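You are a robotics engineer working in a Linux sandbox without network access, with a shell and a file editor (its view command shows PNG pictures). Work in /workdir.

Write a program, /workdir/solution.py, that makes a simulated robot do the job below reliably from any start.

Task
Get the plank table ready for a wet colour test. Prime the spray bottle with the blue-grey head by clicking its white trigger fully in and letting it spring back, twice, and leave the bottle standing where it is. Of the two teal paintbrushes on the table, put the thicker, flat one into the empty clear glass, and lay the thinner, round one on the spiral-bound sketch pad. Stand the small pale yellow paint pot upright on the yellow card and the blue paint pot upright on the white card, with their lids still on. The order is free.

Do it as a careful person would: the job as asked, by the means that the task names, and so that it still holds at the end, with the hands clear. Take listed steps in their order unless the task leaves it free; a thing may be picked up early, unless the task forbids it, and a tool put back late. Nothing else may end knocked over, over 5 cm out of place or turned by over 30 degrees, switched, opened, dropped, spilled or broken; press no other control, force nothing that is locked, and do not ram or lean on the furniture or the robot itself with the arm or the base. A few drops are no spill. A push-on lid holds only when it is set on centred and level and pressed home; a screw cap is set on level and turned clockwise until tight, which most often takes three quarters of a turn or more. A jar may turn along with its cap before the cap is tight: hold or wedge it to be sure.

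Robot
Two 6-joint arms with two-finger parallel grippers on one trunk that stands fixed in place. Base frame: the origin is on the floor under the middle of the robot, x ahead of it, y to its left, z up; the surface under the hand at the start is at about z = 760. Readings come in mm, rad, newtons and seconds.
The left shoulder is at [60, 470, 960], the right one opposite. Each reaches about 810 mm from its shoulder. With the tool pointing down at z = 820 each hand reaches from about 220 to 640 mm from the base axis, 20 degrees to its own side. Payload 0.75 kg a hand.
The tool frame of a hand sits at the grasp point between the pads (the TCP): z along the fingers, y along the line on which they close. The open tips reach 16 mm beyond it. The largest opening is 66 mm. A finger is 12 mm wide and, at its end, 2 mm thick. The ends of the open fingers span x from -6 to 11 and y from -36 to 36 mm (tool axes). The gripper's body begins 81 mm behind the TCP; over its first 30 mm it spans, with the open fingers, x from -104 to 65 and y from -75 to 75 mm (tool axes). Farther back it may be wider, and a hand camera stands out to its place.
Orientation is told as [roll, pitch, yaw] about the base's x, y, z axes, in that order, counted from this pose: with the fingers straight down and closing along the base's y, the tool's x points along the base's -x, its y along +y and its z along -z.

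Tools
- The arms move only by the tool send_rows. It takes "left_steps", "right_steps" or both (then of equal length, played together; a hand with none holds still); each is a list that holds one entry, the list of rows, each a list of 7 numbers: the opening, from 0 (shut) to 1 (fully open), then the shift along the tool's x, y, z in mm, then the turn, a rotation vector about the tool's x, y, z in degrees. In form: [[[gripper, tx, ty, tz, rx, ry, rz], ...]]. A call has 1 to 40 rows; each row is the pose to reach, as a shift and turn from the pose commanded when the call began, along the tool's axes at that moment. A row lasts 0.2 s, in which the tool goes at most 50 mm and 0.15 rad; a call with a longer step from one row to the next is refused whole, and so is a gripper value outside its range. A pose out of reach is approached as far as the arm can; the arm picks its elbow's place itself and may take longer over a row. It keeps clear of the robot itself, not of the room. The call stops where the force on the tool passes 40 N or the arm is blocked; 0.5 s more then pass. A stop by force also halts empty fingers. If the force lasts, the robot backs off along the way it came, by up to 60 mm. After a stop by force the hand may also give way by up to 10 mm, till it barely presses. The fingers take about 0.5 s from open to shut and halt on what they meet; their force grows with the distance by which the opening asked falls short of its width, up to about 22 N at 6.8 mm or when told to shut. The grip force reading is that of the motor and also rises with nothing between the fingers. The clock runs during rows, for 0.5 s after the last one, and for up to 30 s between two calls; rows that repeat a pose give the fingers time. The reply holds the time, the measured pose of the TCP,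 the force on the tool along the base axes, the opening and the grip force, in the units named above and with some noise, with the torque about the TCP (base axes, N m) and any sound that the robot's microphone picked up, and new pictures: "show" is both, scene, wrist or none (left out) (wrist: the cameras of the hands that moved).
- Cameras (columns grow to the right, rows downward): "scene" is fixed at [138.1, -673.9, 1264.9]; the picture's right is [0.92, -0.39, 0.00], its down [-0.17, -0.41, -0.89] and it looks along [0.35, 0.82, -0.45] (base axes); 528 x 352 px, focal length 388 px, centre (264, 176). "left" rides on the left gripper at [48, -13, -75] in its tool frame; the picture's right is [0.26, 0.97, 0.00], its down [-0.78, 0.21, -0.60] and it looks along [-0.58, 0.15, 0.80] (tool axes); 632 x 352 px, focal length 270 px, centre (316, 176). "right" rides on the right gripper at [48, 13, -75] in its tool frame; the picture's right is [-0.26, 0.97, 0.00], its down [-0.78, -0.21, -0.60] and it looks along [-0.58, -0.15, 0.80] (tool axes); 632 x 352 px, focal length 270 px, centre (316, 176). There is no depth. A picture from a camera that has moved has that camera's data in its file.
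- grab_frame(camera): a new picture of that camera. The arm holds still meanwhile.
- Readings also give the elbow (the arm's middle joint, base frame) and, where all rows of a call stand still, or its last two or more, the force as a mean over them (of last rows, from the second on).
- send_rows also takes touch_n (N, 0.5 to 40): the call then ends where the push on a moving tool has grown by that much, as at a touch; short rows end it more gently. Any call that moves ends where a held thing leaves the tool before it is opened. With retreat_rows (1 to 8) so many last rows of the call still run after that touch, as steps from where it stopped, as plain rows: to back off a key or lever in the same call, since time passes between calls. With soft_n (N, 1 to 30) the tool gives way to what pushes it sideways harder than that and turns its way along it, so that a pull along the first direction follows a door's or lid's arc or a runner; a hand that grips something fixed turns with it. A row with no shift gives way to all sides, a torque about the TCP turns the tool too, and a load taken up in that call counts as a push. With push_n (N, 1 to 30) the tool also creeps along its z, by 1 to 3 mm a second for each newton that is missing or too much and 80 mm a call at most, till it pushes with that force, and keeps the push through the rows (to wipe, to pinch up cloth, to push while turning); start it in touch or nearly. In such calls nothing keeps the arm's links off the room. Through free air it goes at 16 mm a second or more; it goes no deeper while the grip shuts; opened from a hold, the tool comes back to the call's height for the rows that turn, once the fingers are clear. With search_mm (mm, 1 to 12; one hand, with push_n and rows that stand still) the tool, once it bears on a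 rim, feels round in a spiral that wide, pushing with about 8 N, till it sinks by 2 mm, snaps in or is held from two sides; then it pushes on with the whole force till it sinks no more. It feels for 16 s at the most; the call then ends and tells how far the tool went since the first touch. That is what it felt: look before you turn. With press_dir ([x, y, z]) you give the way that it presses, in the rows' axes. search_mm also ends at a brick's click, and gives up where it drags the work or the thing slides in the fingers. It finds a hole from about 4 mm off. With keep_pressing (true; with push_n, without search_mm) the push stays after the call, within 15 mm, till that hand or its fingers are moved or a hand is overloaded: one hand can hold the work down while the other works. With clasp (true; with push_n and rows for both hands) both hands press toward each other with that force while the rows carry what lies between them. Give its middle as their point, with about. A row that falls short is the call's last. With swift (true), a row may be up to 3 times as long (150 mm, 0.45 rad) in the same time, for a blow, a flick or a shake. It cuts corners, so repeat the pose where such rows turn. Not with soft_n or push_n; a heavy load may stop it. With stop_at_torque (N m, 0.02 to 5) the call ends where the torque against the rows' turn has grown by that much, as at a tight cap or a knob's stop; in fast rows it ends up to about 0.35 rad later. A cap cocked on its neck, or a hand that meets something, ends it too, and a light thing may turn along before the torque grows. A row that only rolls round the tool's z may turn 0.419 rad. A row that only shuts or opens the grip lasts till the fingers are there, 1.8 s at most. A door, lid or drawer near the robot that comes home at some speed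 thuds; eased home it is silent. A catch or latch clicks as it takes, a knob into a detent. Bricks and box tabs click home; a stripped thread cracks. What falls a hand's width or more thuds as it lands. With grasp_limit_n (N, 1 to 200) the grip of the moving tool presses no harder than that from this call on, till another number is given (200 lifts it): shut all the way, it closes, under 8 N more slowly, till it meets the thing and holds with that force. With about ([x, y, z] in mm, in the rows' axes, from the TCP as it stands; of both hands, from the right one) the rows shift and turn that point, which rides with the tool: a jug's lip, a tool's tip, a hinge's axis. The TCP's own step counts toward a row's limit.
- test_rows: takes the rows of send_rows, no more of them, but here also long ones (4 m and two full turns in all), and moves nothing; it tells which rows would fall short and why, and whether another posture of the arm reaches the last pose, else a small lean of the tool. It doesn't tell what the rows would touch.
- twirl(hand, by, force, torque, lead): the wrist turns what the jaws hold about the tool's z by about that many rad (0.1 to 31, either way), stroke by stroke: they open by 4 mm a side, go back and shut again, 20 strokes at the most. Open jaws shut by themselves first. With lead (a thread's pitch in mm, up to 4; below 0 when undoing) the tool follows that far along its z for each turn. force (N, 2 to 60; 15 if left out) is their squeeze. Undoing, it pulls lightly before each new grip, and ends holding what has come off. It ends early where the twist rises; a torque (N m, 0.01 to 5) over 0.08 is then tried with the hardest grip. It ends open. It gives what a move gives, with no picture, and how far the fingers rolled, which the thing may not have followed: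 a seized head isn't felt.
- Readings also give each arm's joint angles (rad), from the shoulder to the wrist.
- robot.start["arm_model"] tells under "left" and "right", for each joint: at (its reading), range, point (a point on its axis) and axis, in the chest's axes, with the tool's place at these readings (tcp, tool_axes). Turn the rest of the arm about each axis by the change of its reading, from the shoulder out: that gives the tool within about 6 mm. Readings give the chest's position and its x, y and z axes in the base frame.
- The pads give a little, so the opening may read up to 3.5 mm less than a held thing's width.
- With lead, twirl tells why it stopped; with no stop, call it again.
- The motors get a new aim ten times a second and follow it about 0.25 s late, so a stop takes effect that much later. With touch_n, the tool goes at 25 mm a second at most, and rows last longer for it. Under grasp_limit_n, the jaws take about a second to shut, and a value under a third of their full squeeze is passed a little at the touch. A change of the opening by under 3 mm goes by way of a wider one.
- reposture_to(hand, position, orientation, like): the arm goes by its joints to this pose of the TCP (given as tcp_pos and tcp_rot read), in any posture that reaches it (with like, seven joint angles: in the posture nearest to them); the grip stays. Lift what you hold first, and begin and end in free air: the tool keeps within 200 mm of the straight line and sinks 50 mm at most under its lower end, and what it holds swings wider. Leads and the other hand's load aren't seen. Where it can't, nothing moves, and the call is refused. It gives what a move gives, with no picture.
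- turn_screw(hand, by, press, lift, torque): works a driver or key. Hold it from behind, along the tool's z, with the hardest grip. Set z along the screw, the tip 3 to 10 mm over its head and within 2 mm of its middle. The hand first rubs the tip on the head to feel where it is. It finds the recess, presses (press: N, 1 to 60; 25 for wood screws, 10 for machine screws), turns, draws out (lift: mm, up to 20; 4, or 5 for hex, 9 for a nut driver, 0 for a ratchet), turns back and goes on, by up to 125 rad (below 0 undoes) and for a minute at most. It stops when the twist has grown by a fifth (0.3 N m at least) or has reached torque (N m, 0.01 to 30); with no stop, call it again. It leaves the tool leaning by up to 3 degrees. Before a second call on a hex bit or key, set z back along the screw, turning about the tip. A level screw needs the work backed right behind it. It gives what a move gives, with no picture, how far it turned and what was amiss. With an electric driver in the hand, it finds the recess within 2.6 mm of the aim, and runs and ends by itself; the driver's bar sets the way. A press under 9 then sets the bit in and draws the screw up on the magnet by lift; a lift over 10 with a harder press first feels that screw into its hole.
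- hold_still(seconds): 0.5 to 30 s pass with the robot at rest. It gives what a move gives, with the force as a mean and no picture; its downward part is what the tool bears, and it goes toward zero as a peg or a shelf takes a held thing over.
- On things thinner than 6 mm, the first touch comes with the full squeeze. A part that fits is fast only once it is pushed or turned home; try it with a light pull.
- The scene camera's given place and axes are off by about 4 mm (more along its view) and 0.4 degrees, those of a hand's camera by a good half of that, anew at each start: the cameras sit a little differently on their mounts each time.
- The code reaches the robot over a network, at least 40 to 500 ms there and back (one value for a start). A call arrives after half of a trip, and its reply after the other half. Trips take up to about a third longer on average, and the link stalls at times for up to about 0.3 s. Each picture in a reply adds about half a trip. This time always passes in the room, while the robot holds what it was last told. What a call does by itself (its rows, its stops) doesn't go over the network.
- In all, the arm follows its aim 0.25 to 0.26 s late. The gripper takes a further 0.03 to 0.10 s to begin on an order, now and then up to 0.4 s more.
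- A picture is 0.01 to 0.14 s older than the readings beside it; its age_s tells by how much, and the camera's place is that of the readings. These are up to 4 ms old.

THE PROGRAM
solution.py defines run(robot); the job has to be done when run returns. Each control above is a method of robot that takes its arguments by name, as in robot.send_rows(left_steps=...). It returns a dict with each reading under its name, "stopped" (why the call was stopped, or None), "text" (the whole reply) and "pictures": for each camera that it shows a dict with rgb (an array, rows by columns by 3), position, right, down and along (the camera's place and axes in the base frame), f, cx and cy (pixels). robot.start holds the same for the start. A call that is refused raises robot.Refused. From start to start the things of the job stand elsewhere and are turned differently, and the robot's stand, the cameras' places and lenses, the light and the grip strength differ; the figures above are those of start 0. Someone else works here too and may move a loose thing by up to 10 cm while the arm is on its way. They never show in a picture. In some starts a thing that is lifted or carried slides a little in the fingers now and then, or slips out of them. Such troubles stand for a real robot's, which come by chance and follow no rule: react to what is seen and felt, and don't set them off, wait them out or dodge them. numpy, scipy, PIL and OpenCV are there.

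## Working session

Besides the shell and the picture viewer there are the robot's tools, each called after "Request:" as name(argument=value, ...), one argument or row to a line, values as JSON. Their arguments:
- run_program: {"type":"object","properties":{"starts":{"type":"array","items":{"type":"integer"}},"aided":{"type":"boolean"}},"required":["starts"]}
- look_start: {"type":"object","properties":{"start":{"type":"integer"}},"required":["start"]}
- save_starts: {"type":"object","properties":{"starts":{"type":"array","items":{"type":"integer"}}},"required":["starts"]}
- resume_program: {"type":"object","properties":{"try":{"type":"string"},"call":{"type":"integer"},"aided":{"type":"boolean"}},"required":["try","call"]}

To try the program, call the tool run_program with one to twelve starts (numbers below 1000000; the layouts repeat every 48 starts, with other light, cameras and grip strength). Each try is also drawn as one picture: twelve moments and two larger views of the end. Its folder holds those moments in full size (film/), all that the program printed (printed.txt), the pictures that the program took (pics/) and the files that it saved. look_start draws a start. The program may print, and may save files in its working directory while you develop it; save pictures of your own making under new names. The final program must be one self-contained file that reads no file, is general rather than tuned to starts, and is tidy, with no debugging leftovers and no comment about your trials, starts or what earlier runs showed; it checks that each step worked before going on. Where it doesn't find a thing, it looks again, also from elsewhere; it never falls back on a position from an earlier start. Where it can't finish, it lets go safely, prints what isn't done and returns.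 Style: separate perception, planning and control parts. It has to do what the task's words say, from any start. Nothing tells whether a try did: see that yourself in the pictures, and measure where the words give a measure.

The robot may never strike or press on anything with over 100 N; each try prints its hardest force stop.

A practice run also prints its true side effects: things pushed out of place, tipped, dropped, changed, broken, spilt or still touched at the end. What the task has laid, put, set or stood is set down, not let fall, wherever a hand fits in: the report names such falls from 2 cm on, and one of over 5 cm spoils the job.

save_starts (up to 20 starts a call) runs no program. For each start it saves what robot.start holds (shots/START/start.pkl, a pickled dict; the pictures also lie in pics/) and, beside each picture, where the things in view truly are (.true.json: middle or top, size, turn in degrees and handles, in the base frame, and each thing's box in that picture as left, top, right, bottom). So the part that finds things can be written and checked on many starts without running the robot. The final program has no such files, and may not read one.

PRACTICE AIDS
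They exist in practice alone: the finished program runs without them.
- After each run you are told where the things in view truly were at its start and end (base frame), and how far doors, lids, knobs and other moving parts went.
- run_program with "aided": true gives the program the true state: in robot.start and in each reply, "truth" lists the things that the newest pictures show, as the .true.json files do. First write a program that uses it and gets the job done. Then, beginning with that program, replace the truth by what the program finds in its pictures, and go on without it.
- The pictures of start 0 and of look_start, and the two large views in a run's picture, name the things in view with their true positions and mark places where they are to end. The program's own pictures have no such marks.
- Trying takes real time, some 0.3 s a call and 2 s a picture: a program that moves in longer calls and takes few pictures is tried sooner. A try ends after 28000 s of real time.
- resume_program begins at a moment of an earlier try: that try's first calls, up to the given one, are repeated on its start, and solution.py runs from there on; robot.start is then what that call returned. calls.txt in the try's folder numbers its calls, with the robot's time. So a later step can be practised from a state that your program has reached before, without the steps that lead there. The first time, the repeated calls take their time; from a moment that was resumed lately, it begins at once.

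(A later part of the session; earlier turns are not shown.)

```bash
cd /workdir; ls; ls runs/026_start2413; cat runs/026_start2413/printed.txt | head -50; grep -n -i "bottle" runs/026_start2413/dbg.txt | head -50
```

```text
dev
pics
runs
shots
solution.py
src
start0
calls.txt
dbg.txt
film
film.png
log.pkl
pics
printed.txt
solution.py
All steps are done.
cpu 89.0
13:[20]       bottle [483.5  88.6] 90 11382 7758 9444
14:[20]       bottle [355.9 -90.6] 101 -359 -1288 1288
33:[20] survey [('spray bottle', [484.0, 89.0, 760.0]), ('glass', [609.0, 331.0, 760.0]), ('sketch pad', [589.0, -123.0, 760.0]), ('yellow card', [390.0, 230.0, 760.0]), ('white card', [388.0, -49.0, 760.0]), ('yellow pot', [449.0, 250.0, 760.0]), ('blue pot', [468.0, -40.0, 760.0]), ('flat brush', [504.0, 305.0, 760.0]), ('round brush', [435.0, -140.0, 760.0])]
34:[20] ===== prime the spray bottle twice
35:[20] view ['spray bottle'] left 1.4
39:[23]       bottle [483.2  88.8] 90 8561 6166 7495
40:[23]       bottle [382. -12.] 242 992 0 0
41:[23]   found spray bottle (array([483.2,  88.8, 760. ]), 90, 'moved', array([-0.2,  0.1,  0. ]))
45:[27]       bottle [483.5  88. ] 88 14417 8433 9393
46:[27]       bottle [483.5  88. ] 88 14417 8433 9393
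47:[27]   found spray bottle (array([483.5,  88. , 760. ]), 88, 'moved', array([ 0.2, -0.8,  0. ]))
50:[29]       bottle [483.4  87.5] 89 22069 16121 18636
51:[29]       bottle [483.4  87.5] 89 22069 16121 18636
52:[29]   found spray bottle (array([483.4,  87.5, 760. ]), 89, 'moved', array([-0.1, -0.5,  0. ]))
58:[34]   at bottle [ 1.7 -0.5 -0.7]
63:[38]       bottle [481.2  90. ] 90 33086 31359 36435
64:[38]       bottle [586.9 165.2] 90 204 2441 2511
65:[38]   found spray bottle (array([481.2,  90. , 760. ]), 90, 'moved', array([-2.1,  2.5,  0. ]))
69:[41]       bottle [481.5  87.8] 79 29833 29642 35939
70:[41]       bottle [485.6  69.4] 144 19397 22791 29158
71:[41]   found spray bottle (array([481.5,  87.8, 760. ]), 79, 'moved', array([ 0.2, -2.2,  0. ]))
77:[45]       bottle [466.   97.6] 116 19806 13337 15147
78:[45]       bottle [466.   97.6] 115 19806 13337 15147
79:[45]   found spray bottle (array([466. ,  97.6, 760. ]), 116, 'moved', array([-15.5,   9.9,   0. ]))
80:[45] view ['spray bottle'] left 1.8
83:[49]       bottle [464.6  97.2] 115 4201 3013 3628
84:[49]       bottle [386.  -12.8] -10 920 0 0
85:[49]   found spray bottle (array([464.6,  97.2, 760. ]), 115, 'moved', array([-1.4, -0.4,  0. ]))
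238:[146] view ['spray bottle'] left 1.5
241:[148]       bottle [464.9  96.8] 117 7667 5635 6872
242:[148]       bottle [382.  -17.1] 91 908 0 0
243:[148]   found spray bottle (array([464.9,  96.8, 760. ]), 117, 'moved', array([ 0.2, -0.5,  0. ]))
```

```bash
cd /workdir; wc -l src/*.py; cat src/p6_job.py
```

```text
   21 src/p0_head.py
  170 src/p1_geometry.py
  385 src/p2_locate.py
  489 src/p3_detect.py
  378 src/p4_plan.py
  195 src/p5_control.py
  511 src/p6_job.py
 2149 total


# ======================================================================================
# The job
# ======================================================================================

# Poses of the left hand (x, y, z, roll, pitch, yaw in degrees); the right hand mirrors them.
SURVEY_POSES = ((330, 310, 1035, 0, 0, 5), (335, 180, 1035, 0, 0, -15),
                (440, 175, 1035, 0, 5, 15), (540, 200, 1030, 0, -15, -30),
                (520, 320, 1020, -12, -5, -45), (430, 310, 1010, 10, 10, 25))
REST_POSE = (340, 520, 1050, 0, 0, 0)
ATTEMPTS = 4
ROUNDS = 2


def mirrored(arm, x, y, z, roll, pitch, yaw):
    side = 1 if arm.hand == "left" else -1
    return Pose(np.array([x, side * y, z], float),
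                tool_rotation(side * roll * DEG, pitch * DEG, side * yaw * DEG))


class Workplace:
    """Travelling and looking among the things on the table."""

    def __init__(self, robot):
        self.locator = Locator(robot.start)
        self.driver = Driver(robot, self.locator)
        self.arms = list(self.driver.arms.values())
        self.other = self.driver.other
        self.scene = Scene()
        self.held = None

    def posts(self, *left_out):
        return self.scene.posts(self.held, *left_out)

    def route(self, arm, goal, *left_out):
        posts = np.vstack([self.posts(*left_out), self.other(arm).posts])
        return arm.planner.route(arm.joints, goal, posts, arm.opening, arm.load)

    def travel(self, arm, goal):
        """Takes an arm to joint angles, with the other one out of the way unless it is busy."""
        if not len(self.other(arm).load):
            self.rest(self.other(arm))
        self.sweep(arm, goal)

    def sweep(self, arm, goal):
        path = None if goal is None else self.route(arm, goal)
        if path is None:
            raise Setback(f"the {arm.hand} arm has no clear way")
        self.driver.follow({arm: path}, Driver.STEADY if len(arm.load) else Driver.FAST)

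    def rest(self, arm):
        goal = arm.planner.joints(mirrored(arm, *REST_POSE))
        if norm(arm.joints - goal) > 0.2:
            self.sweep(arm, goal)

    def sight(self, pictures, near=None):
        return Sight(pictures, self.locator.table, near)

    def survey(self):
        """Looks over the whole table with the free hands and finds all things."""
        first = not self.locator.pictures
        pictures = []
        for numbers in SURVEY_POSES:
            paths = {}
            for arm in self.arms:
                goal = arm.planner.joints(mirrored(arm, *numbers))
                path = None if len(arm.load) else self.route(arm, goal)
                if path is not None:
                    paths[arm] = path
            if paths:
                self.driver.follow(paths, Driver.FAST)
            pictures += [(self.driver.take_picture if first else self.driver.look)(arm)
                         for arm in paths]
        if first:
            self.locator.calibrate(pictures)
        self.scene.find_all(self.sight(pictures))
        dbg("survey", [(t.name, t.pose and t.pose.p.round().tolist()) for t in self.scene.things])

    def view(self, points, subjects, earlier=(), arms=None):
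        """A located picture of some points of the subjects, from the best place there is."""
        options = []
        for arm in arms or self.arms:
            busy = [self.other(arm).posts] if len(self.other(arm).load) else []
            cost, q = arm.planner.view(
                arm.joints, points, np.vstack([self.posts(), *busy]),
                np.vstack([self.posts(*subjects), *busy]),
                [picture.pose.p for picture in earlier], arm.opening, arm.load)
            options.append((cost, arm, q))
        cost, arm, q = min(options, key=lambda option: option[0])
        dbg("view", [s.name for s in subjects], arm.hand, round(cost, 1))
        self.travel(arm, q)
        return self.driver.look(arm)

    def locate(self, thing):
        """Finds a thing afresh, in a view that was aimed at where it then proves to be.

        Tells whether that is where it had been thought.
        """
        before = thing.pose
        for _ in range(2):
            pictures = []
            while thing.pose is not None and len(pictures) < 3:
                aimed = thing.pose
                pictures.append(self.view(aimed.to_base(thing.outline), [thing], pictures))
                if self.recognise(thing, pictures) and thing.shift_since(aimed) < 20:
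                    return before is not None and thing.shift_since(before) < 6
            self.survey()
        raise Setback(f"the {thing.name} is not to be seen")

    def recognise(self, thing, pictures):
        """Updates a thing's pose if the pictures show it near where it was."""
        pose = thing.find(self.sight(pictures, thing.pose.p))
        dbg("  found", thing.name, pose and (pose.p, round(azimuth(pose.R[:, 0]) / DEG), "moved", pose.p - thing.pose.p))
        thing.pose = pose or thing.pose
        return pose is not None

    def stays(self, arm, thing, tolerance, if_unseen=False):
        """Looks from where the hand is, and tells whether the thing is where it was thought."""
        before = thing.pose
        if not self.recognise(thing, [self.driver.look(arm)]):
            return if_unseen
        return thing.shift_since(before) < tolerance

    def choose(self, best_grip):
        """The arm with the better grip, and that grip, which is None if neither has one."""
        _, grip, arm = min(((*best_grip(arm), arm) for arm in self.arms),
                           key=lambda option: option[0])
        dbg("choose", arm.hand, round(_, 1))
        return arm, grip

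    def approach(self, thing, best_grip, stops):
        """Closes in on a thing with the arm whose grip is best, and returns both.

        The hand looks again at each stop, which is a distance and the tolerance there. Glare
        may hide the thing from there; it is then enough that a better view has confirmed it.
        """
        confirmed = False
        for _ in range(ATTEMPTS):
            arm, grip = self.choose(best_grip)
            if grip is None:
                raise Setback(f"no hand can work on the {thing.name}")
            self.travel(arm, arm.planner.joints((thing.pose @ grip).backed(stops[0][0])))
            for number, (distance, tolerance) in enumerate(stops):
                if number:
                    self.driver.straight(arm, (thing.pose @ grip).backed(distance),
                                         speed=1.5 * Driver.SLOW)
                if not self.stays(arm, thing, tolerance, if_unseen=confirmed):
                    break
            else:
                return arm, grip
            self.withdraw(arm)
            confirmed = self.locate(thing)
        raise Setback(f"the {thing.name} does not stay in place")

    def withdraw(self, arm):
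        """Backs the empty fingers out from between the things, and opens them."""
        for distance in (60, 35):
            if arm.planner.clearance(arm.joints, self.posts(), arm.opening) > 40:
                break
            q = arm.planner.joints(arm.pose.backed(distance))
            if q is not None and arm.planner.clearance(q, Thing.posts, working=True) > 0:
                self.driver.straight(arm, arm.pose.backed(distance))
        if arm.grip < 1:
            self.driver.set_opening(arm, FULL_OPENING)

    def clear_hands(self):
        for arm in self.arms:
            if arm.grip < 1:
                self.driver.set_opening(arm, arm.opening + 20, 7)
            self.withdraw(arm)


class Step:
    """A part of the job. do and check raise Setback where something goes wrong."""

    def __init__(self, description, place):
        self.description = description
        self.place, self.driver = place, place.driver

    def do(self):
        raise NotImplementedError

    def check(self):
        """Looks, and tells whether the step is done."""
        raise NotImplementedError

    def recover(self):
        self.place.clear_hands()

    def give_up(self):
        self.place.clear_hands()

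    def is_done(self):
        try:
            return self.check()
        except Setback as setback:
            print(f"Cannot check the step to {self.description}: {setback}.")
            return False

    def attempt(self):
        for number in range(ATTEMPTS):
            dbg("=====", self.description)
            try:
                if number >= 2:
                    self.place.survey()
                self.do()
            except Setback as setback:
                print(f"Setback in the step to {self.description}: {setback}.")
                dbg("SETBACK", setback)
                persist(self.recover)
            else:
                if self.is_done():
                    return
                dbg("CHECK FAILED")
        persist(self.give_up)


def persist(action):
    """Tries an action a few times, as each try starts from where the last one stopped."""
    for _ in range(3):
        try:
            return action()
        except Setback as setback:
            print(f"Setback: {setback}.")


class PrimeBottle(Step):
    PRESSES = 2

    def __init__(self, description, place):
        super().__init__(description, place)
        self.bottle = place.scene.bottle
        self.plan = Priming(self.bottle)
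        self.presses = 0
        self.arm = None

    def do(self):
        while self.presses < self.PRESSES:
            self.close_in()
            self.press()
            while self.presses < self.PRESSES and self.place.stays(self.arm, self.bottle, 7, True):
                self.press()
            self.back_out()

    def back_out(self):
        arm, self.arm = self.arm, None
        place, driver = self.place, self.driver
        place.recognise(self.bottle, [driver.look(arm)])
        pose = self.plan.centred(arm.pose)
        dbg("  centring", arm.pose.to_local(pose.p))
        driver.straight(arm, pose, speed=Driver.SLOW, rest=3)
        driver.settle(arm, pose, [2.5, 1.0, 2.5])
        driver.straight(arm, pose.backed(13), speed=Driver.SLOW / 3)
        driver.straight(arm, pose.backed(self.plan.APPROACH), speed=Driver.SLOW)
        note("out", arm.opening)
        if not place.stays(arm, self.bottle, 7):
            place.withdraw(arm)

    def recover(self):
        if self.arm is not None:
            self.driver.set_opening(self.arm, FULL_OPENING, 1)
            self.back_out()
        super().recover()

    def close_in(self):
        place, driver, bottle = self.place, self.driver, self.bottle
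        place.locate(bottle)
        arm, grip = place.approach(
            bottle, lambda arm: self.plan.best_grip(arm.planner, arm.joints, place.posts(bottle)),
            ((self.plan.APPROACH, 12), (30, 5)))
        self.arm, pose = arm, bottle.pose @ grip
        driver.straight(arm, pose.backed(16), speed=Driver.SLOW, rest=3)
        driver.settle(arm, pose.backed(16), [1.5, 0.8, 2.0])
        driver.straight(arm, pose, speed=Driver.SLOW, rest=3)
        driver.settle(arm, pose, 2.5)
        dbg("  at bottle", pose.to_local(arm.pose.p))

    def press(self):
        """Pinches the trigger towards the collar, so that the bottle is not pushed over."""
        arm, driver, earlier = self.arm, self.driver, len(self.driver.sounds)
        for squeeze in (25, FULL_SQUEEZE):
            driver.set_opening(arm, 40, 1, squeeze)
            dbg("  pressed", arm.opening, driver.reply[arm.hand + "_grasp_force"])
            note("press", squeeze, arm.opening, driver.reply[arm.hand + "_grasp_force"])
            if arm.opening < self.plan.FULLY_IN:
                break
        driver.set_opening(arm, FULL_OPENING, 1)
        note("release", arm.opening)
        if "click" not in driver.sounds[earlier:]:
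            raise Setback("the trigger did not click")
        self.presses += 1

    def check(self):
        self.place.locate(self.bottle)
        return self.presses >= self.PRESSES


class MoveThing(Step):
    """Picks a thing up and sets it down in its place."""

    CHECKING_VIEWS = 1

    def __init__(self, description, place, plan):
        super().__init__(description, place)
        self.plan, self.thing, self.target = plan, plan.thing, plan.target
        self.arm = self.in_hand = self.first_pose = None

    def do(self):
        if self.in_hand is not None:
            self.recover()
        for thing in (self.thing, self.target):
            if thing.pose is None:
                self.place.locate(thing)
        self.prepare()
        self.pick(self.plan)
        self.set_down(self.bring())

    def prepare(self):
        """Does what is needed before the thing can be picked up for its goal."""

    def check(self):
        place, things = self.place, (self.target, self.thing)
        if any(thing.pose is None for thing in things):
            return False
        points = np.vstack([thing.pose.to_base(thing.outline) for thing in things])
        pictures = []
        for _ in range(self.CHECKING_VIEWS):
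            pictures.append(place.view(points, things, pictures))
        for thing in things:
            if not place.recognise(thing, pictures):
                place.locate(thing)
        return self.plan.holds()

    def recover(self):
        """Puts a thing that is still held back where it lay, and looks for one that fell."""
        if self.in_hand is None:
            super().recover()
        elif self.is_held():
            goal = Goal(0.0, self.thing.pose, self.plan.lift)
            self.carry_to(goal)
            self.set_down(goal)
        else:
            self.let_go(flat_pose((self.arm.pose @ self.in_hand).p))
            super().recover()
            self.place.locate(self.thing)

    def give_up(self):
        """Lowers a thing that is still held to the table below the hand."""
        if self.in_hand is not None:
            self.thing.pose = self.arm.pose @ self.in_hand
            height = self.thing.placed_posts()[:, 3].min() - TABLE_Z
            if self.is_held():
                self.set_down(Goal(0.0, self.thing.pose.shifted(-height * UP), UP))
            else:
                self.let_go(flat_pose(self.thing.pose.p))
        super().give_up()

    def grip_finder(self, plan):
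        place, thing = self.place, self.thing
        return lambda arm: plan.best_grip(arm.planner, arm.joints, place.posts(thing, thing.support),
                                          place.posts(thing, plan.target))

    def find_goal(self, plan):
        _, goal = plan.best_goal(self.arm.planner, self.arm.joints, self.in_hand,
                                 self.place.posts(plan.target))
        if goal is None:
            raise Setback(f"the place for the {self.thing.name} is out of reach")
        return goal

    def pick(self, plan):
        driver, thing = self.driver, self.thing
        arm, grip = self.place.approach(thing, self.grip_finder(plan),
                                        ((plan.APPROACH, 12), (34, 8)))
        self.arm, self.first_pose = arm, self.first_pose or thing.pose
        pose = thing.pose @ grip
        if plan.opening < FULL_OPENING:
            driver.set_opening(arm, plan.opening)
        driver.straight(arm, pose.backed(5), speed=Driver.SLOW, rest=3)
        driver.settle(arm, pose.backed(5), [2.0, 1.5, 2.0])
        driver.straight(arm, pose, speed=Driver.SLOW, rest=3, touching=True)
        driver.set_opening(arm, 0, 10, plan.squeeze)
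        dbg("  grasped", arm.opening, driver.reply[arm.hand + "_grasp_force"], pose.to_local(arm.pose.p))
        if not (self.is_held() and -7 < arm.opening - plan.width < 4):
            raise Setback(f"the fingers did not close on the {thing.name}")
        self.hold(grip.inverse().shifted(-pose.to_local(arm.pose.p) * [1, 0, 1]))
        driver.straight(arm, pose.shifted(plan.lift), speed=Driver.SLOW)
        self.check_hold()

    def hold(self, in_hand):
        self.in_hand = in_hand
        self.arm.load, self.place.held = self.thing.balls(in_hand), self.thing

    def let_go(self, resting):
        self.thing.pose = resting
        self.arm.load, self.place.held, self.in_hand = NO_BALLS, None, None

    def is_held(self):
        return self.arm.opening > 3

    def check_hold(self):
        if not self.is_held():
            raise Setback(f"the {self.thing.name} is not between the fingers")

    def bring(self):
        """Carries the thing to where it waits over its goal, which is returned."""
        confirmed = False
        for _ in range(2 * ATTEMPTS):
            goal = self.find_goal(self.plan)
            self.carry_to(goal)
            if not (confirmed or self.target_stays()):
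                confirmed = self.place.locate(self.target)
            elif self.sits_still():
                return goal
        raise Setback(f"the {self.target.name} does not stay in place")

    def carry_to(self, goal):
        waiting = (goal.pose @ self.in_hand.inverse()).shifted(goal.waiting)
        self.place.travel(self.arm, self.arm.planner.joints(waiting))
        self.check_hold()

    def target_stays(self):
        return self.target.stays(self.place.sight([self.driver.look(self.arm)]))

    def sits_still(self):
        """Whether the thing sits in the fingers as it did, as far as that matters."""
        return True

    def set_down(self, goal):
        arm, driver = self.arm, self.driver
        pose = goal.pose @ self.in_hand.inverse()
        near = pose.shifted(10 * unit(goal.waiting))
        note("goal", self.thing.name, vars(arm.pose @ self.in_hand), vars(self.target.pose))
        driver.straight(arm, near, speed=1.5 * Driver.SLOW, rest=3)
        driver.straight(arm, pose.shifted(-UP), speed=Driver.SLOW, rest=3, touching=True)
        note("goal", self.thing.name, vars(arm.pose @ self.in_hand), vars(self.target.pose))
        dbg("  set down", arm.pose.p - pose.p, arm.opening)
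        self.check_hold()
        driver.set_opening(arm, self.plan.opening, 7, self.plan.squeeze)
        self.let_go(goal.pose)
        driver.straight(arm, arm.pose.backed(self.plan.APPROACH), speed=1.5 * Driver.SLOW)
        self.place.withdraw(arm)


class StandBrush(MoveThing):
    CHECKING_VIEWS = 2
    gripped_anew = False

    def prepare(self):
        """Fetches a brush that fell where its handle cannot be gripped as the glass needs."""
        if self.first_pose and self.place.choose(self.grip_finder(self.plan))[1] is None:
            plan = BrushBack(self.thing, self.first_pose)
            self.pick(plan)
            goal = self.find_goal(plan)
            self.carry_to(goal)
            self.set_down(goal)

    def target_stays(self):
        """The free hand looks at the glass, which the holding one cannot see."""
        place, glass = self.place, self.target
        before, pictures = glass.pose, []
        while len(pictures) < 2:
            pictures.append(place.view(before.to_base(glass.outline), [glass], pictures,
                                       [place.other(self.arm)]))
            if place.recognise(glass, pictures):
                return glass.shift_since(before) < 6
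        return False

    def sits_still(self):
        """A brush that cannot be made out in the fingers is gripped anew, but only once."""
        before = self.in_hand
        seen = self.thing.find_in_hand(self.place.sight([self.driver.look(self.arm)]), before)
        if seen is None and not self.gripped_anew:
            self.gripped_anew = True
            raise Setback(f"the {self.thing.name} cannot be made out in the fingers")
        self.hold(seen or before)
        return distance_between(self.in_hand, before, self.thing.outline) < 8

    def let_go(self, resting):
        self.thing.holder = self.target
        super().let_go(resting)


def run(robot):
    place = Workplace(robot)
    scene = place.scene
    steps = [
        PrimeBottle("prime the spray bottle twice", place),
        MoveThing("stand the yellow pot on the yellow card", place,
                  PotOnCard(scene.yellow_pot, scene.yellow_card)),
        MoveThing("stand the blue pot on the white card", place,
                  PotOnCard(scene.blue_pot, scene.white_card)),
        MoveThing("lay the round brush on the sketch pad", place,
                  BrushOnPad(scene.round_brush, scene.pad)),
        StandBrush("put the flat brush into the glass", place,
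                   BrushInGlass(scene.flat_brush, scene.glass))]
    persist(place.survey)
    undone = steps
    for _ in range(ROUNDS):
        for step in undone:
            step.attempt()
        dbg("===== final check")
        undone = [step for step in steps if not step.is_done()]
        if not undone:
            break
    for arm in place.arms:
        persist(lambda: place.rest(arm))
    for step in undone:
        print(f"Not done: {step.description}.")
    if not undone:
        print("All steps are done.")
```

```bash
cd /workdir; sed -n 34,90p runs/026_start2413/dbg.txt; sed -n 1,45p runs/026_start2413/calls.txt | cut -c1-200; ls runs/026_start2413/pics | head -60
```

```text
[20] ===== prime the spray bottle twice
[20] view ['spray bottle'] left 1.4
[21]   move right [ 338.2 -521.8 1048.7] err [-1.8 -1.8 -1.3] open 65.9
[22]   move left [423.  106.3 998. ] err [-1.8  0.2 -1.1] open 66.1
[23]   look left True [-0.6 -0.2  0.3 -0.1  0.1 -0.1]
[23]       bottle [483.2  88.8] 90 8561 6166 7495
[23]       bottle [382. -12.] 242 992 0 0
[23]   found spray bottle (array([483.2,  88.8, 760. ]), 90, 'moved', array([-0.2,  0.1,  0. ]))
[23] choose left 3.8
[26]   move left [417.5  95.  922.5] err [-0.4  2.9 -5.1] open 66.1
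[27]   look left True [ 0.8  0.4  1.  -0.4 -0.1  0.1]
[27]       bottle [483.5  88. ] 88 14417 8433 9393
[27]       bottle [483.5  88. ] 88 14417 8433 9393
[27]   found spray bottle (array([483.5,  88. , 760. ]), 88, 'moved', array([ 0.2, -0.8,  0. ]))
[28]   move left [448.   98.2 925.5] err [ 0.2 -0.1  1.5] open 66.1
[29]   look left True [ 0.7  0.1  0.6 -0.3 -0.1  0.1]
[29]       bottle [483.4  87.5] 89 22069 16121 18636
[29]       bottle [483.4  87.5] 89 22069 16121 18636
[29]   found spray bottle (array([483.4,  87.5, 760. ]), 89, 'moved', array([-0.1, -0.5,  0. ]))
[30]   move left [462.9  98.8 924.5] err [ 1.7 -0.3  2.1] open 66.1
[31]   move left [462.6  99.7 920.3] err [ 1.4  0.6 -2.1] open 66.1
[32]   move left [460.8 100.3 920.9] err [-0.4  1.2 -1.5] open 66.1
[33]   move left [460.9  98.6 922.7] err [-0.3 -0.5  0.3] open 66.1
[34]   move left [476.4 101.8 922.4] err [-0.5  0.2  1.9] open 66.1
[34]   at bottle [ 1.7 -0.5 -0.7]
[35] !! t=95.1 stopped=None heard=click
[35]   pressed 50.5 20.1
[36]   pressed 49.2 28.7
[38]   look left True [ 0.7 -0.   0.9 -0.2 -0.1  0.1]
[38]       bottle [481.2  90. ] 90 33086 31359 36435
[38]       bottle [586.9 165.2] 90 204 2441 2511
[38]   found spray bottle (array([481.2,  90. , 760. ]), 90, 'moved', array([-2.1,  2.5,  0. ]))
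[39] !! t=101.0 stopped=None heard=click
[39]   pressed 49.7 17.5
[41]   look left True [ 0.5 -0.1  0.5 -0.1 -0.  -0. ]
[41]       bottle [481.5  87.8] 79 29833 29642 35939
[41]       bottle [485.6  69.4] 144 19397 22791 29158
[41]   found spray bottle (array([481.5,  87.8, 760. ]), 79, 'moved', array([ 0.2, -2.2,  0. ]))
[41]   centring [-0.  -1.2  0. ]
[42]   move left [478.4 103.  921.5] err [ 0.3  0.7 -0.7] open 65.6
[43]   move left [466.  101.2 922.9] err [ 0.6  1.  -0.8] open 65.6
[44]   move left [418.6  91.7 929.5] err [-0.7 -1.   0.4] open 65.6
[45]   look left True [ 0.3  0.6  0.4 -0.2 -0.   0. ]
[45]       bottle [466.   97.6] 116 19806 13337 15147
[45]       bottle [466.   97.6] 115 19806 13337 15147
[45]   found spray bottle (array([466. ,  97.6, 760. ]), 116, 'moved', array([-15.5,   9.9,   0. ]))
[45] view ['spray bottle'] left 1.8
[48]   move left [ 407.4   84.  1067.3] err [0.3 0.1 0.7] open 65.6
[49]   look left True [ 0.5  0.5  0.7 -0.3  0.   0.1]
[49]       bottle [464.6  97.2] 115 4201 3013 3628
[49]       bottle [386.  -12.8] -10 920 0 0
[49]   found spray bottle (array([464.6,  97.2, 760. ]), 115, 'moved', array([-1.4, -0.4,  0. ]))
[49] ===== stand the yellow pot on the yellow card
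[49] choose left 0.8
[52]   move left [449.9 251.8 849.5] err [-1.3  0.6  0. ] open 65.6
[53]   look left True [-0.3 -0.2 -1.7  0.   0.2 -0.1]
[53]       lid yellow pot [448. 249.] 0.6 0.63
1 0.9 s reposture_to
2 1.8 s reposture_to
3 5.8 s send_rows
4 6.0 s grab_frame
5 6.4 s grab_frame
6 9.2 s send_rows
7 9.5 s grab_frame
8 9.8 s grab_frame
9 13.1 s send_rows
10 13.3 s grab_frame
11 13.6 s grab_frame
12 17.3 s send_rows
13 17.5 s grab_frame
14 17.8 s grab_frame
15 20.9 s send_rows
16 21.2 s grab_frame
17 21.5 s grab_frame
18 26.3 s send_rows
19 26.4 s grab_frame
20 26.8 s grab_frame
21 57.2 s send_rows
22 60.9 s send_rows
23 61.1 s grab_frame
24 67.9 s send_rows
25 72.6 s send_rows
26 76.7 s send_rows
27 76.9 s grab_frame
28 81.0 s send_rows
29 81.2 s grab_frame
30 85.2 s send_rows
31 87.1 s send_rows
32 88.8 s send_rows
33 90.6 s send_rows
34 93.2 s send_rows
35 95.1 s send_rows
36 96.2 s send_rows
37 97.6 s send_rows
38 97.8 s grab_frame
39 101.0 s send_rows
40 102.3 s send_rows
41 102.6 s grab_frame
42 106.7 s send_rows
43 110.2 s send_rows
44 114.2 s send_rows
45 114.4 s grab_frame
000_left.json
000_left.png
000_right.json
000_right.png
000_scene.json
000_scene.png
005_left.json
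005_left.png
006_right.json
006_right.png
008_left.json
008_left.png
009_right.json
009_right.png
012_left.json
012_left.png
013_right.json
013_right.png
015_left.json
015_left.png
016_right.json
016_right.png
019_left.json
019_left.png
020_right.json
020_right.png
023_left.json
023_left.png
024_right.json
024_right.png
028_left.json
028_left.png
034_left.json
034_left.png
036_left.json
036_left.png
048_left.json
048_left.png
052_left.json
052_left.png
057_left.json
057_left.png
063_left.json
063_left.png
069_left.json
069_left.png
071_left.json
071_left.png
076_scene.json
076_scene.png
077_scene.json
077_scene.png
078_scene.json
078_scene.png
079_left.json
079_left.png
080_scene.json
080_scene.png
081_scene.json
081_scene.png
```

```bash
cd /workdir; cat src/p4_plan.py
```

```text
# ======================================================================================
# Planning
# ======================================================================================

# The hand as balls (x, y, z, radius) in the tool frame; a finger's y counts from its face.
FINGER_BALLS = np.array([[2.5, 1.5, 11, 5], [3, 3, 0, 8], [3, 5, -17, 13], [4, 9, -39, 20],
                         [4, 13, -63, 27]])
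BODY_BALLS = np.array([[0, -48, -105, 33], [0, -16, -105, 33], [0, 16, -105, 33],
                       [0, 48, -105, 33], [50, 0, -84, 27], [-84, 0, -126, 38],
                       [-45, 0, -140, 28], [0, 0, -150, 42], [0, 0, -200, 48]], float)
NO_BALLS = np.zeros((0, 4))
# The bench that carries the arms.
BENCH_EDGE, BENCH_TOP = 235.0, 845.0


def gaps_to_posts(points, posts):
    """How far each point lies outside the nearest post; below zero inside."""
    beside = norm(points[..., None, :2] - posts[:, :2]) - posts[:, 2]
    above = np.maximum(points[..., None, 2] - posts[:, 4], posts[:, 3] - points[..., None, 2])
    gaps = (np.hypot(np.maximum(beside, 0), np.maximum(above, 0))
            + np.minimum(np.maximum(beside, above), 0))
    return gaps.min(axis=-1, initial=np.inf)


class Planner:
    """Finds joint angles and paths for one arm; all poses and angles are true ones."""

    JOINT_MARGIN = np.array([0.15, 0.1, 0.1, 0.2, 0.1, 0.17])
    LEAST_WRIST_BEND = 0.3
    MOST_STRETCH = 0.982
    # Ways round an obstacle: how far the arm rises, and how far it folds in.
    DETOURS = sorted(product((0, 0.04, 0.09, 0.16, 0.26, 0.4, 0.6), (0, 0.15, 0.35)), key=sum)

    def __init__(self, model):
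        self.model = model
        self.kinematics = model.kinematics

    def joints(self, pose):
        """Joint angles for a pose that the arm can hold with ease, else None."""
        arm = self.kinematics
        stretch = norm(pose.backed(arm.hand).p - arm.shoulder) / (arm.upper + arm.fore)
        q = arm.inverse(pose) if stretch < self.MOST_STRETCH else None
        return q if q is not None and q[4] > self.LEAST_WRIST_BEND and self.in_range(q) else None

    def in_range(self, q):
        return np.all((q > self.kinematics.low + self.JOINT_MARGIN)
                      & (q < self.kinematics.high - self.JOINT_MARGIN))

    def strain(self, q):
        """The cost of a stretched arm, or of a straight or far twisted wrist."""
        bend = q[2] - self.kinematics.upper_lean
        return (3 * max(0, 0.75 - bend) + 4 * max(0, 0.7 - q[4]) + max(0, abs(q[3]) - 1.7)
                + 0.3 * max(0, abs(q[5]) - 1.6))

    def balls(self, q, opening, load):
        """Centres and radii of the balls of fingers, load, hand and forearm, in this order."""
        points, _, tool = self.kinematics.chain(q)
        finger = FINGER_BALLS + [0, opening / 2, 0, 0]
        balls = np.vstack([finger, finger * [1, -1, 1, 1], load, BODY_BALLS])
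        forearm = points[2] + np.arange(6)[:, None] / 5 * (points[3] - points[2])
        return np.vstack([tool.to_base(balls[:, :3]), forearm]), np.r_[balls[:, 3], [36.0] * 6]

    def as_posts(self, q, opening, load):
        centres, radii = self.balls(q, opening, load)
        heights = centres[:, 2]
        return np.column_stack([centres[:, :2], radii, heights - radii, heights + radii])

    def clearance(self, q, posts, opening=FULL_OPENING, load=NO_BALLS, working=False):
        """The least gap of arm, hand and load to the posts, the table and the bench.

        While working, the fingers and the load may come down to the table.
        """
        centres, radii = self.balls(q, opening, load)
        over_table = centres[:, 2] - TABLE_Z
        if working:
            over_table[:2 * len(FINGER_BALLS) + len(load)] = np.inf
        over_bench = np.hypot(np.maximum(centres[:, 0] - BENCH_EDGE, 0),
                              np.maximum(centres[:, 2] - BENCH_TOP, 0))
        return (np.min([over_table, over_bench, gaps_to_posts(centres, posts)], 0) - radii).min()

    def working_cost(self, poses, posts, opening, load=NO_BALLS):
        """The cost of a short straight move through the poses, infinite if it is not safe."""
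        joints = [self.joints(pose) for pose in poses]
        if any(q is None for q in joints) or np.ptp(joints, axis=0).max() > 1.0:
            return np.inf
        gap = min(self.clearance(q, posts, opening, load, working=True) for q in joints)
        return np.inf if gap < 5 else max(0, 28 - gap) / 8 + max(map(self.strain, joints))

    def line(self, start, *poses):
        """Joint angles along straight moves of the tool through the poses, else None."""
        path, here = [start], self.kinematics.forward(start)
        for pose in poses:
            twist = pose.minus(here)
            steps = int(max(norm(twist[:3]) / 8, norm(twist[3:]) / 0.06)) + 1
            for share in np.linspace(0, 1, steps + 1)[1:]:
                q = self.kinematics.inverse(here.plus(share * twist))
                    return None
                path.append(q)
            here = pose

    def route(self, start, goal, posts, opening=FULL_OPENING, load=NO_BALLS):
        """A sweep of the joints with the least detour that keeps clear, else None."""
        def gap(q):
            return self.clearance(q, posts, opening, load)

        shares = np.linspace(0, 1, 41)
        ends = np.minimum(gap(start) + 120 * shares, gap(goal) + 120 * (1 - shares)) - 4
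        wanted = np.minimum(ends, 20.0 if len(load) else 35.0)
        best, best_margin = None, -10.0
        for rise, fold in self.DETOURS:
            ramp = 0.0 if rise == fold == 0 else 0.1
            across = np.clip((shares - ramp) / (1 - 2 * ramp), 0, 1)
            aside = np.minimum(1, 5 * np.minimum(shares, 1 - shares))
            path = (start + np.outer(across, goal - start)
                    + np.outer(aside, [0, -rise - fold, 1.3 * fold, 0, 0, 0]))
            path[:, 4] += aside * (rise - 0.3 * fold) * np.cos(path[:, 3])
            path[1:-1, 4] = np.clip(path[1:-1, 4], self.LEAST_WRIST_BEND, 2.0)
            gaps = np.array([gap(q) for q in path])
            margin = (gaps - wanted).min()
            if margin > best_margin and np.all(gaps > np.minimum(wanted, 3)):
                best, best_margin = path, margin
            if margin >= 0:
                break
        return best

    def view(self, start, points, posts, screens, earlier, opening, load):
        """The cost and joint angles of the best view of some points.

        The arm keeps clear of the posts, the screens must not hide the points, and the view
        should differ from those at the earlier camera places.
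        """
        mount, centre = self.model.camera_in_tool(), points.mean(axis=0)
        free = self.model.free_pixels(opening, load).astype(np.float32)
        outward = azimuth(centre - self.kinematics.shoulder)
        leans = [(0, 0), *product((20, 40, 60), (-60, -30, 0, 30, 60))]
        options = []
        for (tilt, side), spin in product(leans, range(-135, 181, 45)):
            R = tool_rotation(0, -tilt * DEG, outward + side * DEG) @ turn(UP * (side + spin) * DEG)
            for aim, distance in product((0.0, -0.45), (190, 250, 330, 430)):
                ray = R @ mount.R @ unit(np.array([0, aim, 1.0]))
                tool = Pose(centre - distance * ray - R @ mount.p, R)
                q = self.joints(tool) if ray[2] < -0.4 else None
                if q is None:
                    continue
                camera = tool @ mount
                lines = points + np.linspace(0.04, 0.8, 14)[:, None, None] * (camera.p - points)
                shown = (sample(free, self.model.lens.project(points, camera))
                         * (gaps_to_posts(lines, screens).min(axis=0) > 4))
                sameness = max([0, *(unit(centre - place) @ ray - 0.85 for place in earlier)])
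                options.append((8 * (1 - shown.mean()) + distance / 200 + 2 * (1 + ray[2])
                                + 15 * sameness + 0.3 * norm(q - start) + self.strain(q) / 2, q))
        for cost, q in sorted(options, key=lambda option: option[0]):
            if self.clearance(q, posts, opening, load) > 45:
                return cost, q
        return np.inf, None


def tool_at(point, rotation, depth):
    """The tool's pose that has a point between the pads, that far beyond the TCP."""
    return Pose(point - rotation @ [2.5, 0.0, depth], rotation)


@dataclass
class Goal:
    """Where a carried thing is to end, and the shift to where it waits before that."""
    cost: float
    pose: Pose
    waiting: np.ndarray


class Placing:
    """The ways to grip a thing and to put it in its place; grips are in the thing's frame."""

    HOVER = 32.0 * UP
    APPROACH = 70.0
    opening = FULL_OPENING
    squeeze = FULL_SQUEEZE
    width = 0.0

    def __init__(self, thing, target):
        self.thing, self.target = thing, target

    @property
    def lift(self):
        """The shift that takes the thing clear of where it is."""
        return self.HOVER

    def grips(self):
        """Pairs of a cost and a pose of the tool."""
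        raise NotImplementedError

    def goals(self):
        raise NotImplementedError

    def holds(self):
        """Whether the thing, as last seen, is in its place."""
        raise NotImplementedError

    def best_goal(self, planner, start, held, posts, limit=np.inf):
        """The cost and the best goal for the thing held at this pose in the tool frame."""
        load, grip = self.thing.balls(held), held.inverse()
        best = limit, None
        for goal in sorted(self.goals(), key=lambda goal: goal.cost):
            tool = goal.pose @ grip
            q = planner.joints(tool) if goal.cost < best[0] else None
            if q is None:
                continue
            cost = goal.cost + 0.3 * norm(q - start)
            if cost < best[0]:
                cost += planner.working_cost(
                    [tool.shifted(goal.waiting), tool, tool.backed(self.APPROACH)], posts,
                    self.opening, load)
                best = min(best, (cost, goal), key=lambda option: option[0])
        return best if best[1] else (np.inf, None)

    def best_grip(self, planner, start, pick_posts, put_posts):
        """The cost and the best grip from which a goal can be reached too."""
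        options = []
        for cost, grip in self.grips():
            tool = self.thing.pose @ grip
            cost += planner.working_cost([tool.backed(self.APPROACH), tool,
                                          tool.shifted(self.lift)], pick_posts, self.opening)
            if cost < np.inf:
                q = planner.joints(tool)
                options.append((cost + 0.1 * norm(q - start), q, grip))
        best = np.inf, None
        for cost, q, grip in sorted(options, key=lambda option: option[0]):
            if cost < best[0]:
                cost += self.best_goal(planner, q, grip.inverse(), put_posts, best[0] - cost)[0]
                best = min(best, (cost, grip), key=lambda option: option[0])
        return best


class PotOnCard(Placing):
    """The pot is held at its rim, and gently, so that the lid is not prised off."""

    squeeze = 8
    width = 2 * Pot.RADIUS

    def grips(self):
        return [(abs(tilt) / 20, tool_at(13.5 * UP, tool_rotation(0, tilt * DEG, yaw * DEG), 6))
                for tilt, yaw in product((0, -12, 12, -24, 24, -36), range(0, 360, 15))]

    def goals(self):
        return [Goal(abs(x) / 15, self.target.pose @ flat_pose([x, 0], yaw * DEG, 0.0), self.HOVER)
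                for x, yaw in product((0, -15, 15, -30, 30), range(0, 360, 15))]

    def holds(self):
        return self.target.covers(self.thing.pose.p, Pot.RADIUS)


class BrushPlacing(Placing):
    # Places along the brush for the fingers, each with its cost.
    spots = ()

    def __init__(self, thing, target):
        super().__init__(thing, target)
        self.width = 1.85 * thing.height
        self.opening = self.width + 17

    def grips(self):
        """The finger tips reach past the brush's axis, but bear only lightly on the table."""
        height, grips = self.thing.height, []
        for (x, cost), tilt, roll, yaw in product(
                self.spots, (0, -15, 15, -30, 30, -40), (0, -12, 12, -22, 22), (0, np.pi)):
            rotation = turn(X_AXIS * roll * DEG) @ tool_rotation(0, tilt * DEG, yaw)
            along, across, down = np.abs(rotation[2])
            past = min(0.8 * height + 0.5 + abs(tilt) / 20,
                       (height + 3.5 - 6 * along - self.opening / 2 * across) / down)
            grips.append((cost + abs(tilt) / 40 + abs(roll) / 8,
                          tool_at(np.array([x, 0, height]), rotation, 16 - past)))
        return grips


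class BrushBack(BrushPlacing):
    """The brush is taken by whatever part is in reach, and laid where it once lay."""

    spots = tuple((x, abs(x - Brush.MIDDLE) / 30) for x in range(-95, 50, 20))

    def __init__(self, thing, former_pose):
        super().__init__(thing, None)
        self.former_pose = former_pose

    def goals(self):
        middle = np.array([Brush.MIDDLE, 0, self.thing.height])
        turns = [(abs(roll) / 15, turn(UP * end * DEG) @ turn(X_AXIS * roll * DEG))
                 for end, roll in product((0, 180), (0, -15, 15, -28, 28))]
        return [Goal(cost, self.former_pose @ Pose(middle - R @ middle, R), self.HOVER)
                for cost, R in turns]


class BrushOnPad(BrushPlacing):
    """The brush is longer than the page. It is laid aslant, where it misses the spiral."""

    spots = ((-45, 0.0), (-60, 0.2), (-25, 0.5), (-75, 0.8), (-95, 3.0), (0, 3.0), (25, 4.0))

    def goals(self):
        middle = np.array([Brush.MIDDLE, 0, self.thing.height])
        goals = []
        for slant, sign, end, roll, shift in product((44, 58, 74, 90), (1, -1), (0, 180),
                                                     (0, -15, 15, -28, 28), (0, -12, 12)):
            R = turn(UP * (sign * slant + end) * DEG) @ turn(X_AXIS * roll * DEG)
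            place = np.array([0, shift, self.target.height + self.thing.height])
            goals.append(Goal((slant - 44) / 30 + abs(roll) / 15 + abs(shift) / 10,
                              self.target.pose @ Pose(place - R @ middle, R), self.HOVER))
        return goals

    def holds(self):
        return self.target.covers(self.thing.pose.to_base(lattice((-70, -15), [0])))


class BrushInGlass(BrushPlacing):
    """The brush is stood on its bristles, leaning but clear of wall and rim, and then let go.

    One that ends leaning farther than MOST_LEAN has its bristles up the wall and may tip out.
    """

    spots = ((-16, 0.0), (-4, 0.4), (12, 3.0))
    MOST_LEAN = 44 * DEG

    @property
    def lift(self):
        along = self.thing.pose.R[:, 0]
        return Glass.HEIGHT * UP + 25 * along if along[2] > 0.3 else self.HOVER

    def goals(self):
        tip = np.array([Brush.TIP, 0, self.thing.height])
        depth = Glass.HEIGHT - Glass.FLOOR
        goals = []
        for (lean, roll, cost), way in product(
                ((22, 0, 0.0), (14, 0, 0.7), (27, 0, 1.2), (10, np.pi, 2.5)), range(0, 360, 15)):
            R = turn(UP * way * DEG) @ turn(Y_AXIS * (lean - 90) * DEG) @ turn(X_AXIS * roll)
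            aside = heading(way * DEG) * depth * np.tan(lean * DEG) / 2
            place = self.target.pose.p + Glass.FLOOR * UP - aside
            goals.append(Goal(cost, Pose(place - R @ tip, R), aside + (depth + 22) * UP))
        return goals

    def holds(self):
        return self.thing.pose.R[2, 0] > np.cos(self.MOST_LEAN)


class Priming:
    """The fingers come in from the side, one behind the collar and one before the trigger.

    The hand is rolled so that the rear finger passes between the bottle's head and shoulder,
    and comes in aslant because a trigger that is pinched square creeps towards the palm.
    """

    APPROACH = 60.0
    ROLL = 7.5 * DEG
    # The fingers' opening with the trigger at its stop.
    FULLY_IN = 50.5

    def __init__(self, bottle):
        self.bottle = bottle

    def best_grip(self, planner, start, posts):
        options = []
        for side, slant, tilt in product((1, -1), (9, 5, 12), (8, 14)):
            rotation = (turn(Y_AXIS * -self.ROLL)
                        @ tool_rotation(0, (tilt - 90) * DEG, side * (90 - slant) * DEG)
                        @ turn(UP * np.pi))
            grip = tool_at(Bottle.PINCH, rotation, 6.5)
            tool = self.bottle.pose @ grip
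            cost = planner.working_cost([tool.backed(self.APPROACH), tool], posts, FULL_OPENING)
            if cost < np.inf:
                options.append((cost + abs(slant - 9) / 2 + tilt / 6
                                + 0.2 * norm(planner.joints(tool) - start), grip))
        return min(options, key=lambda option: option[0], default=(np.inf, None))

    def centred(self, tool):
        """The tool shifted sideways so that neither finger rubs, least of all on the trigger."""
        middle = self.bottle.pose.to_base(Bottle.PINCH + X_AXIS)
        return tool.shifted(np.clip(tool.to_local(middle)[1], -4, 4) * tool.R[:, 1])
```

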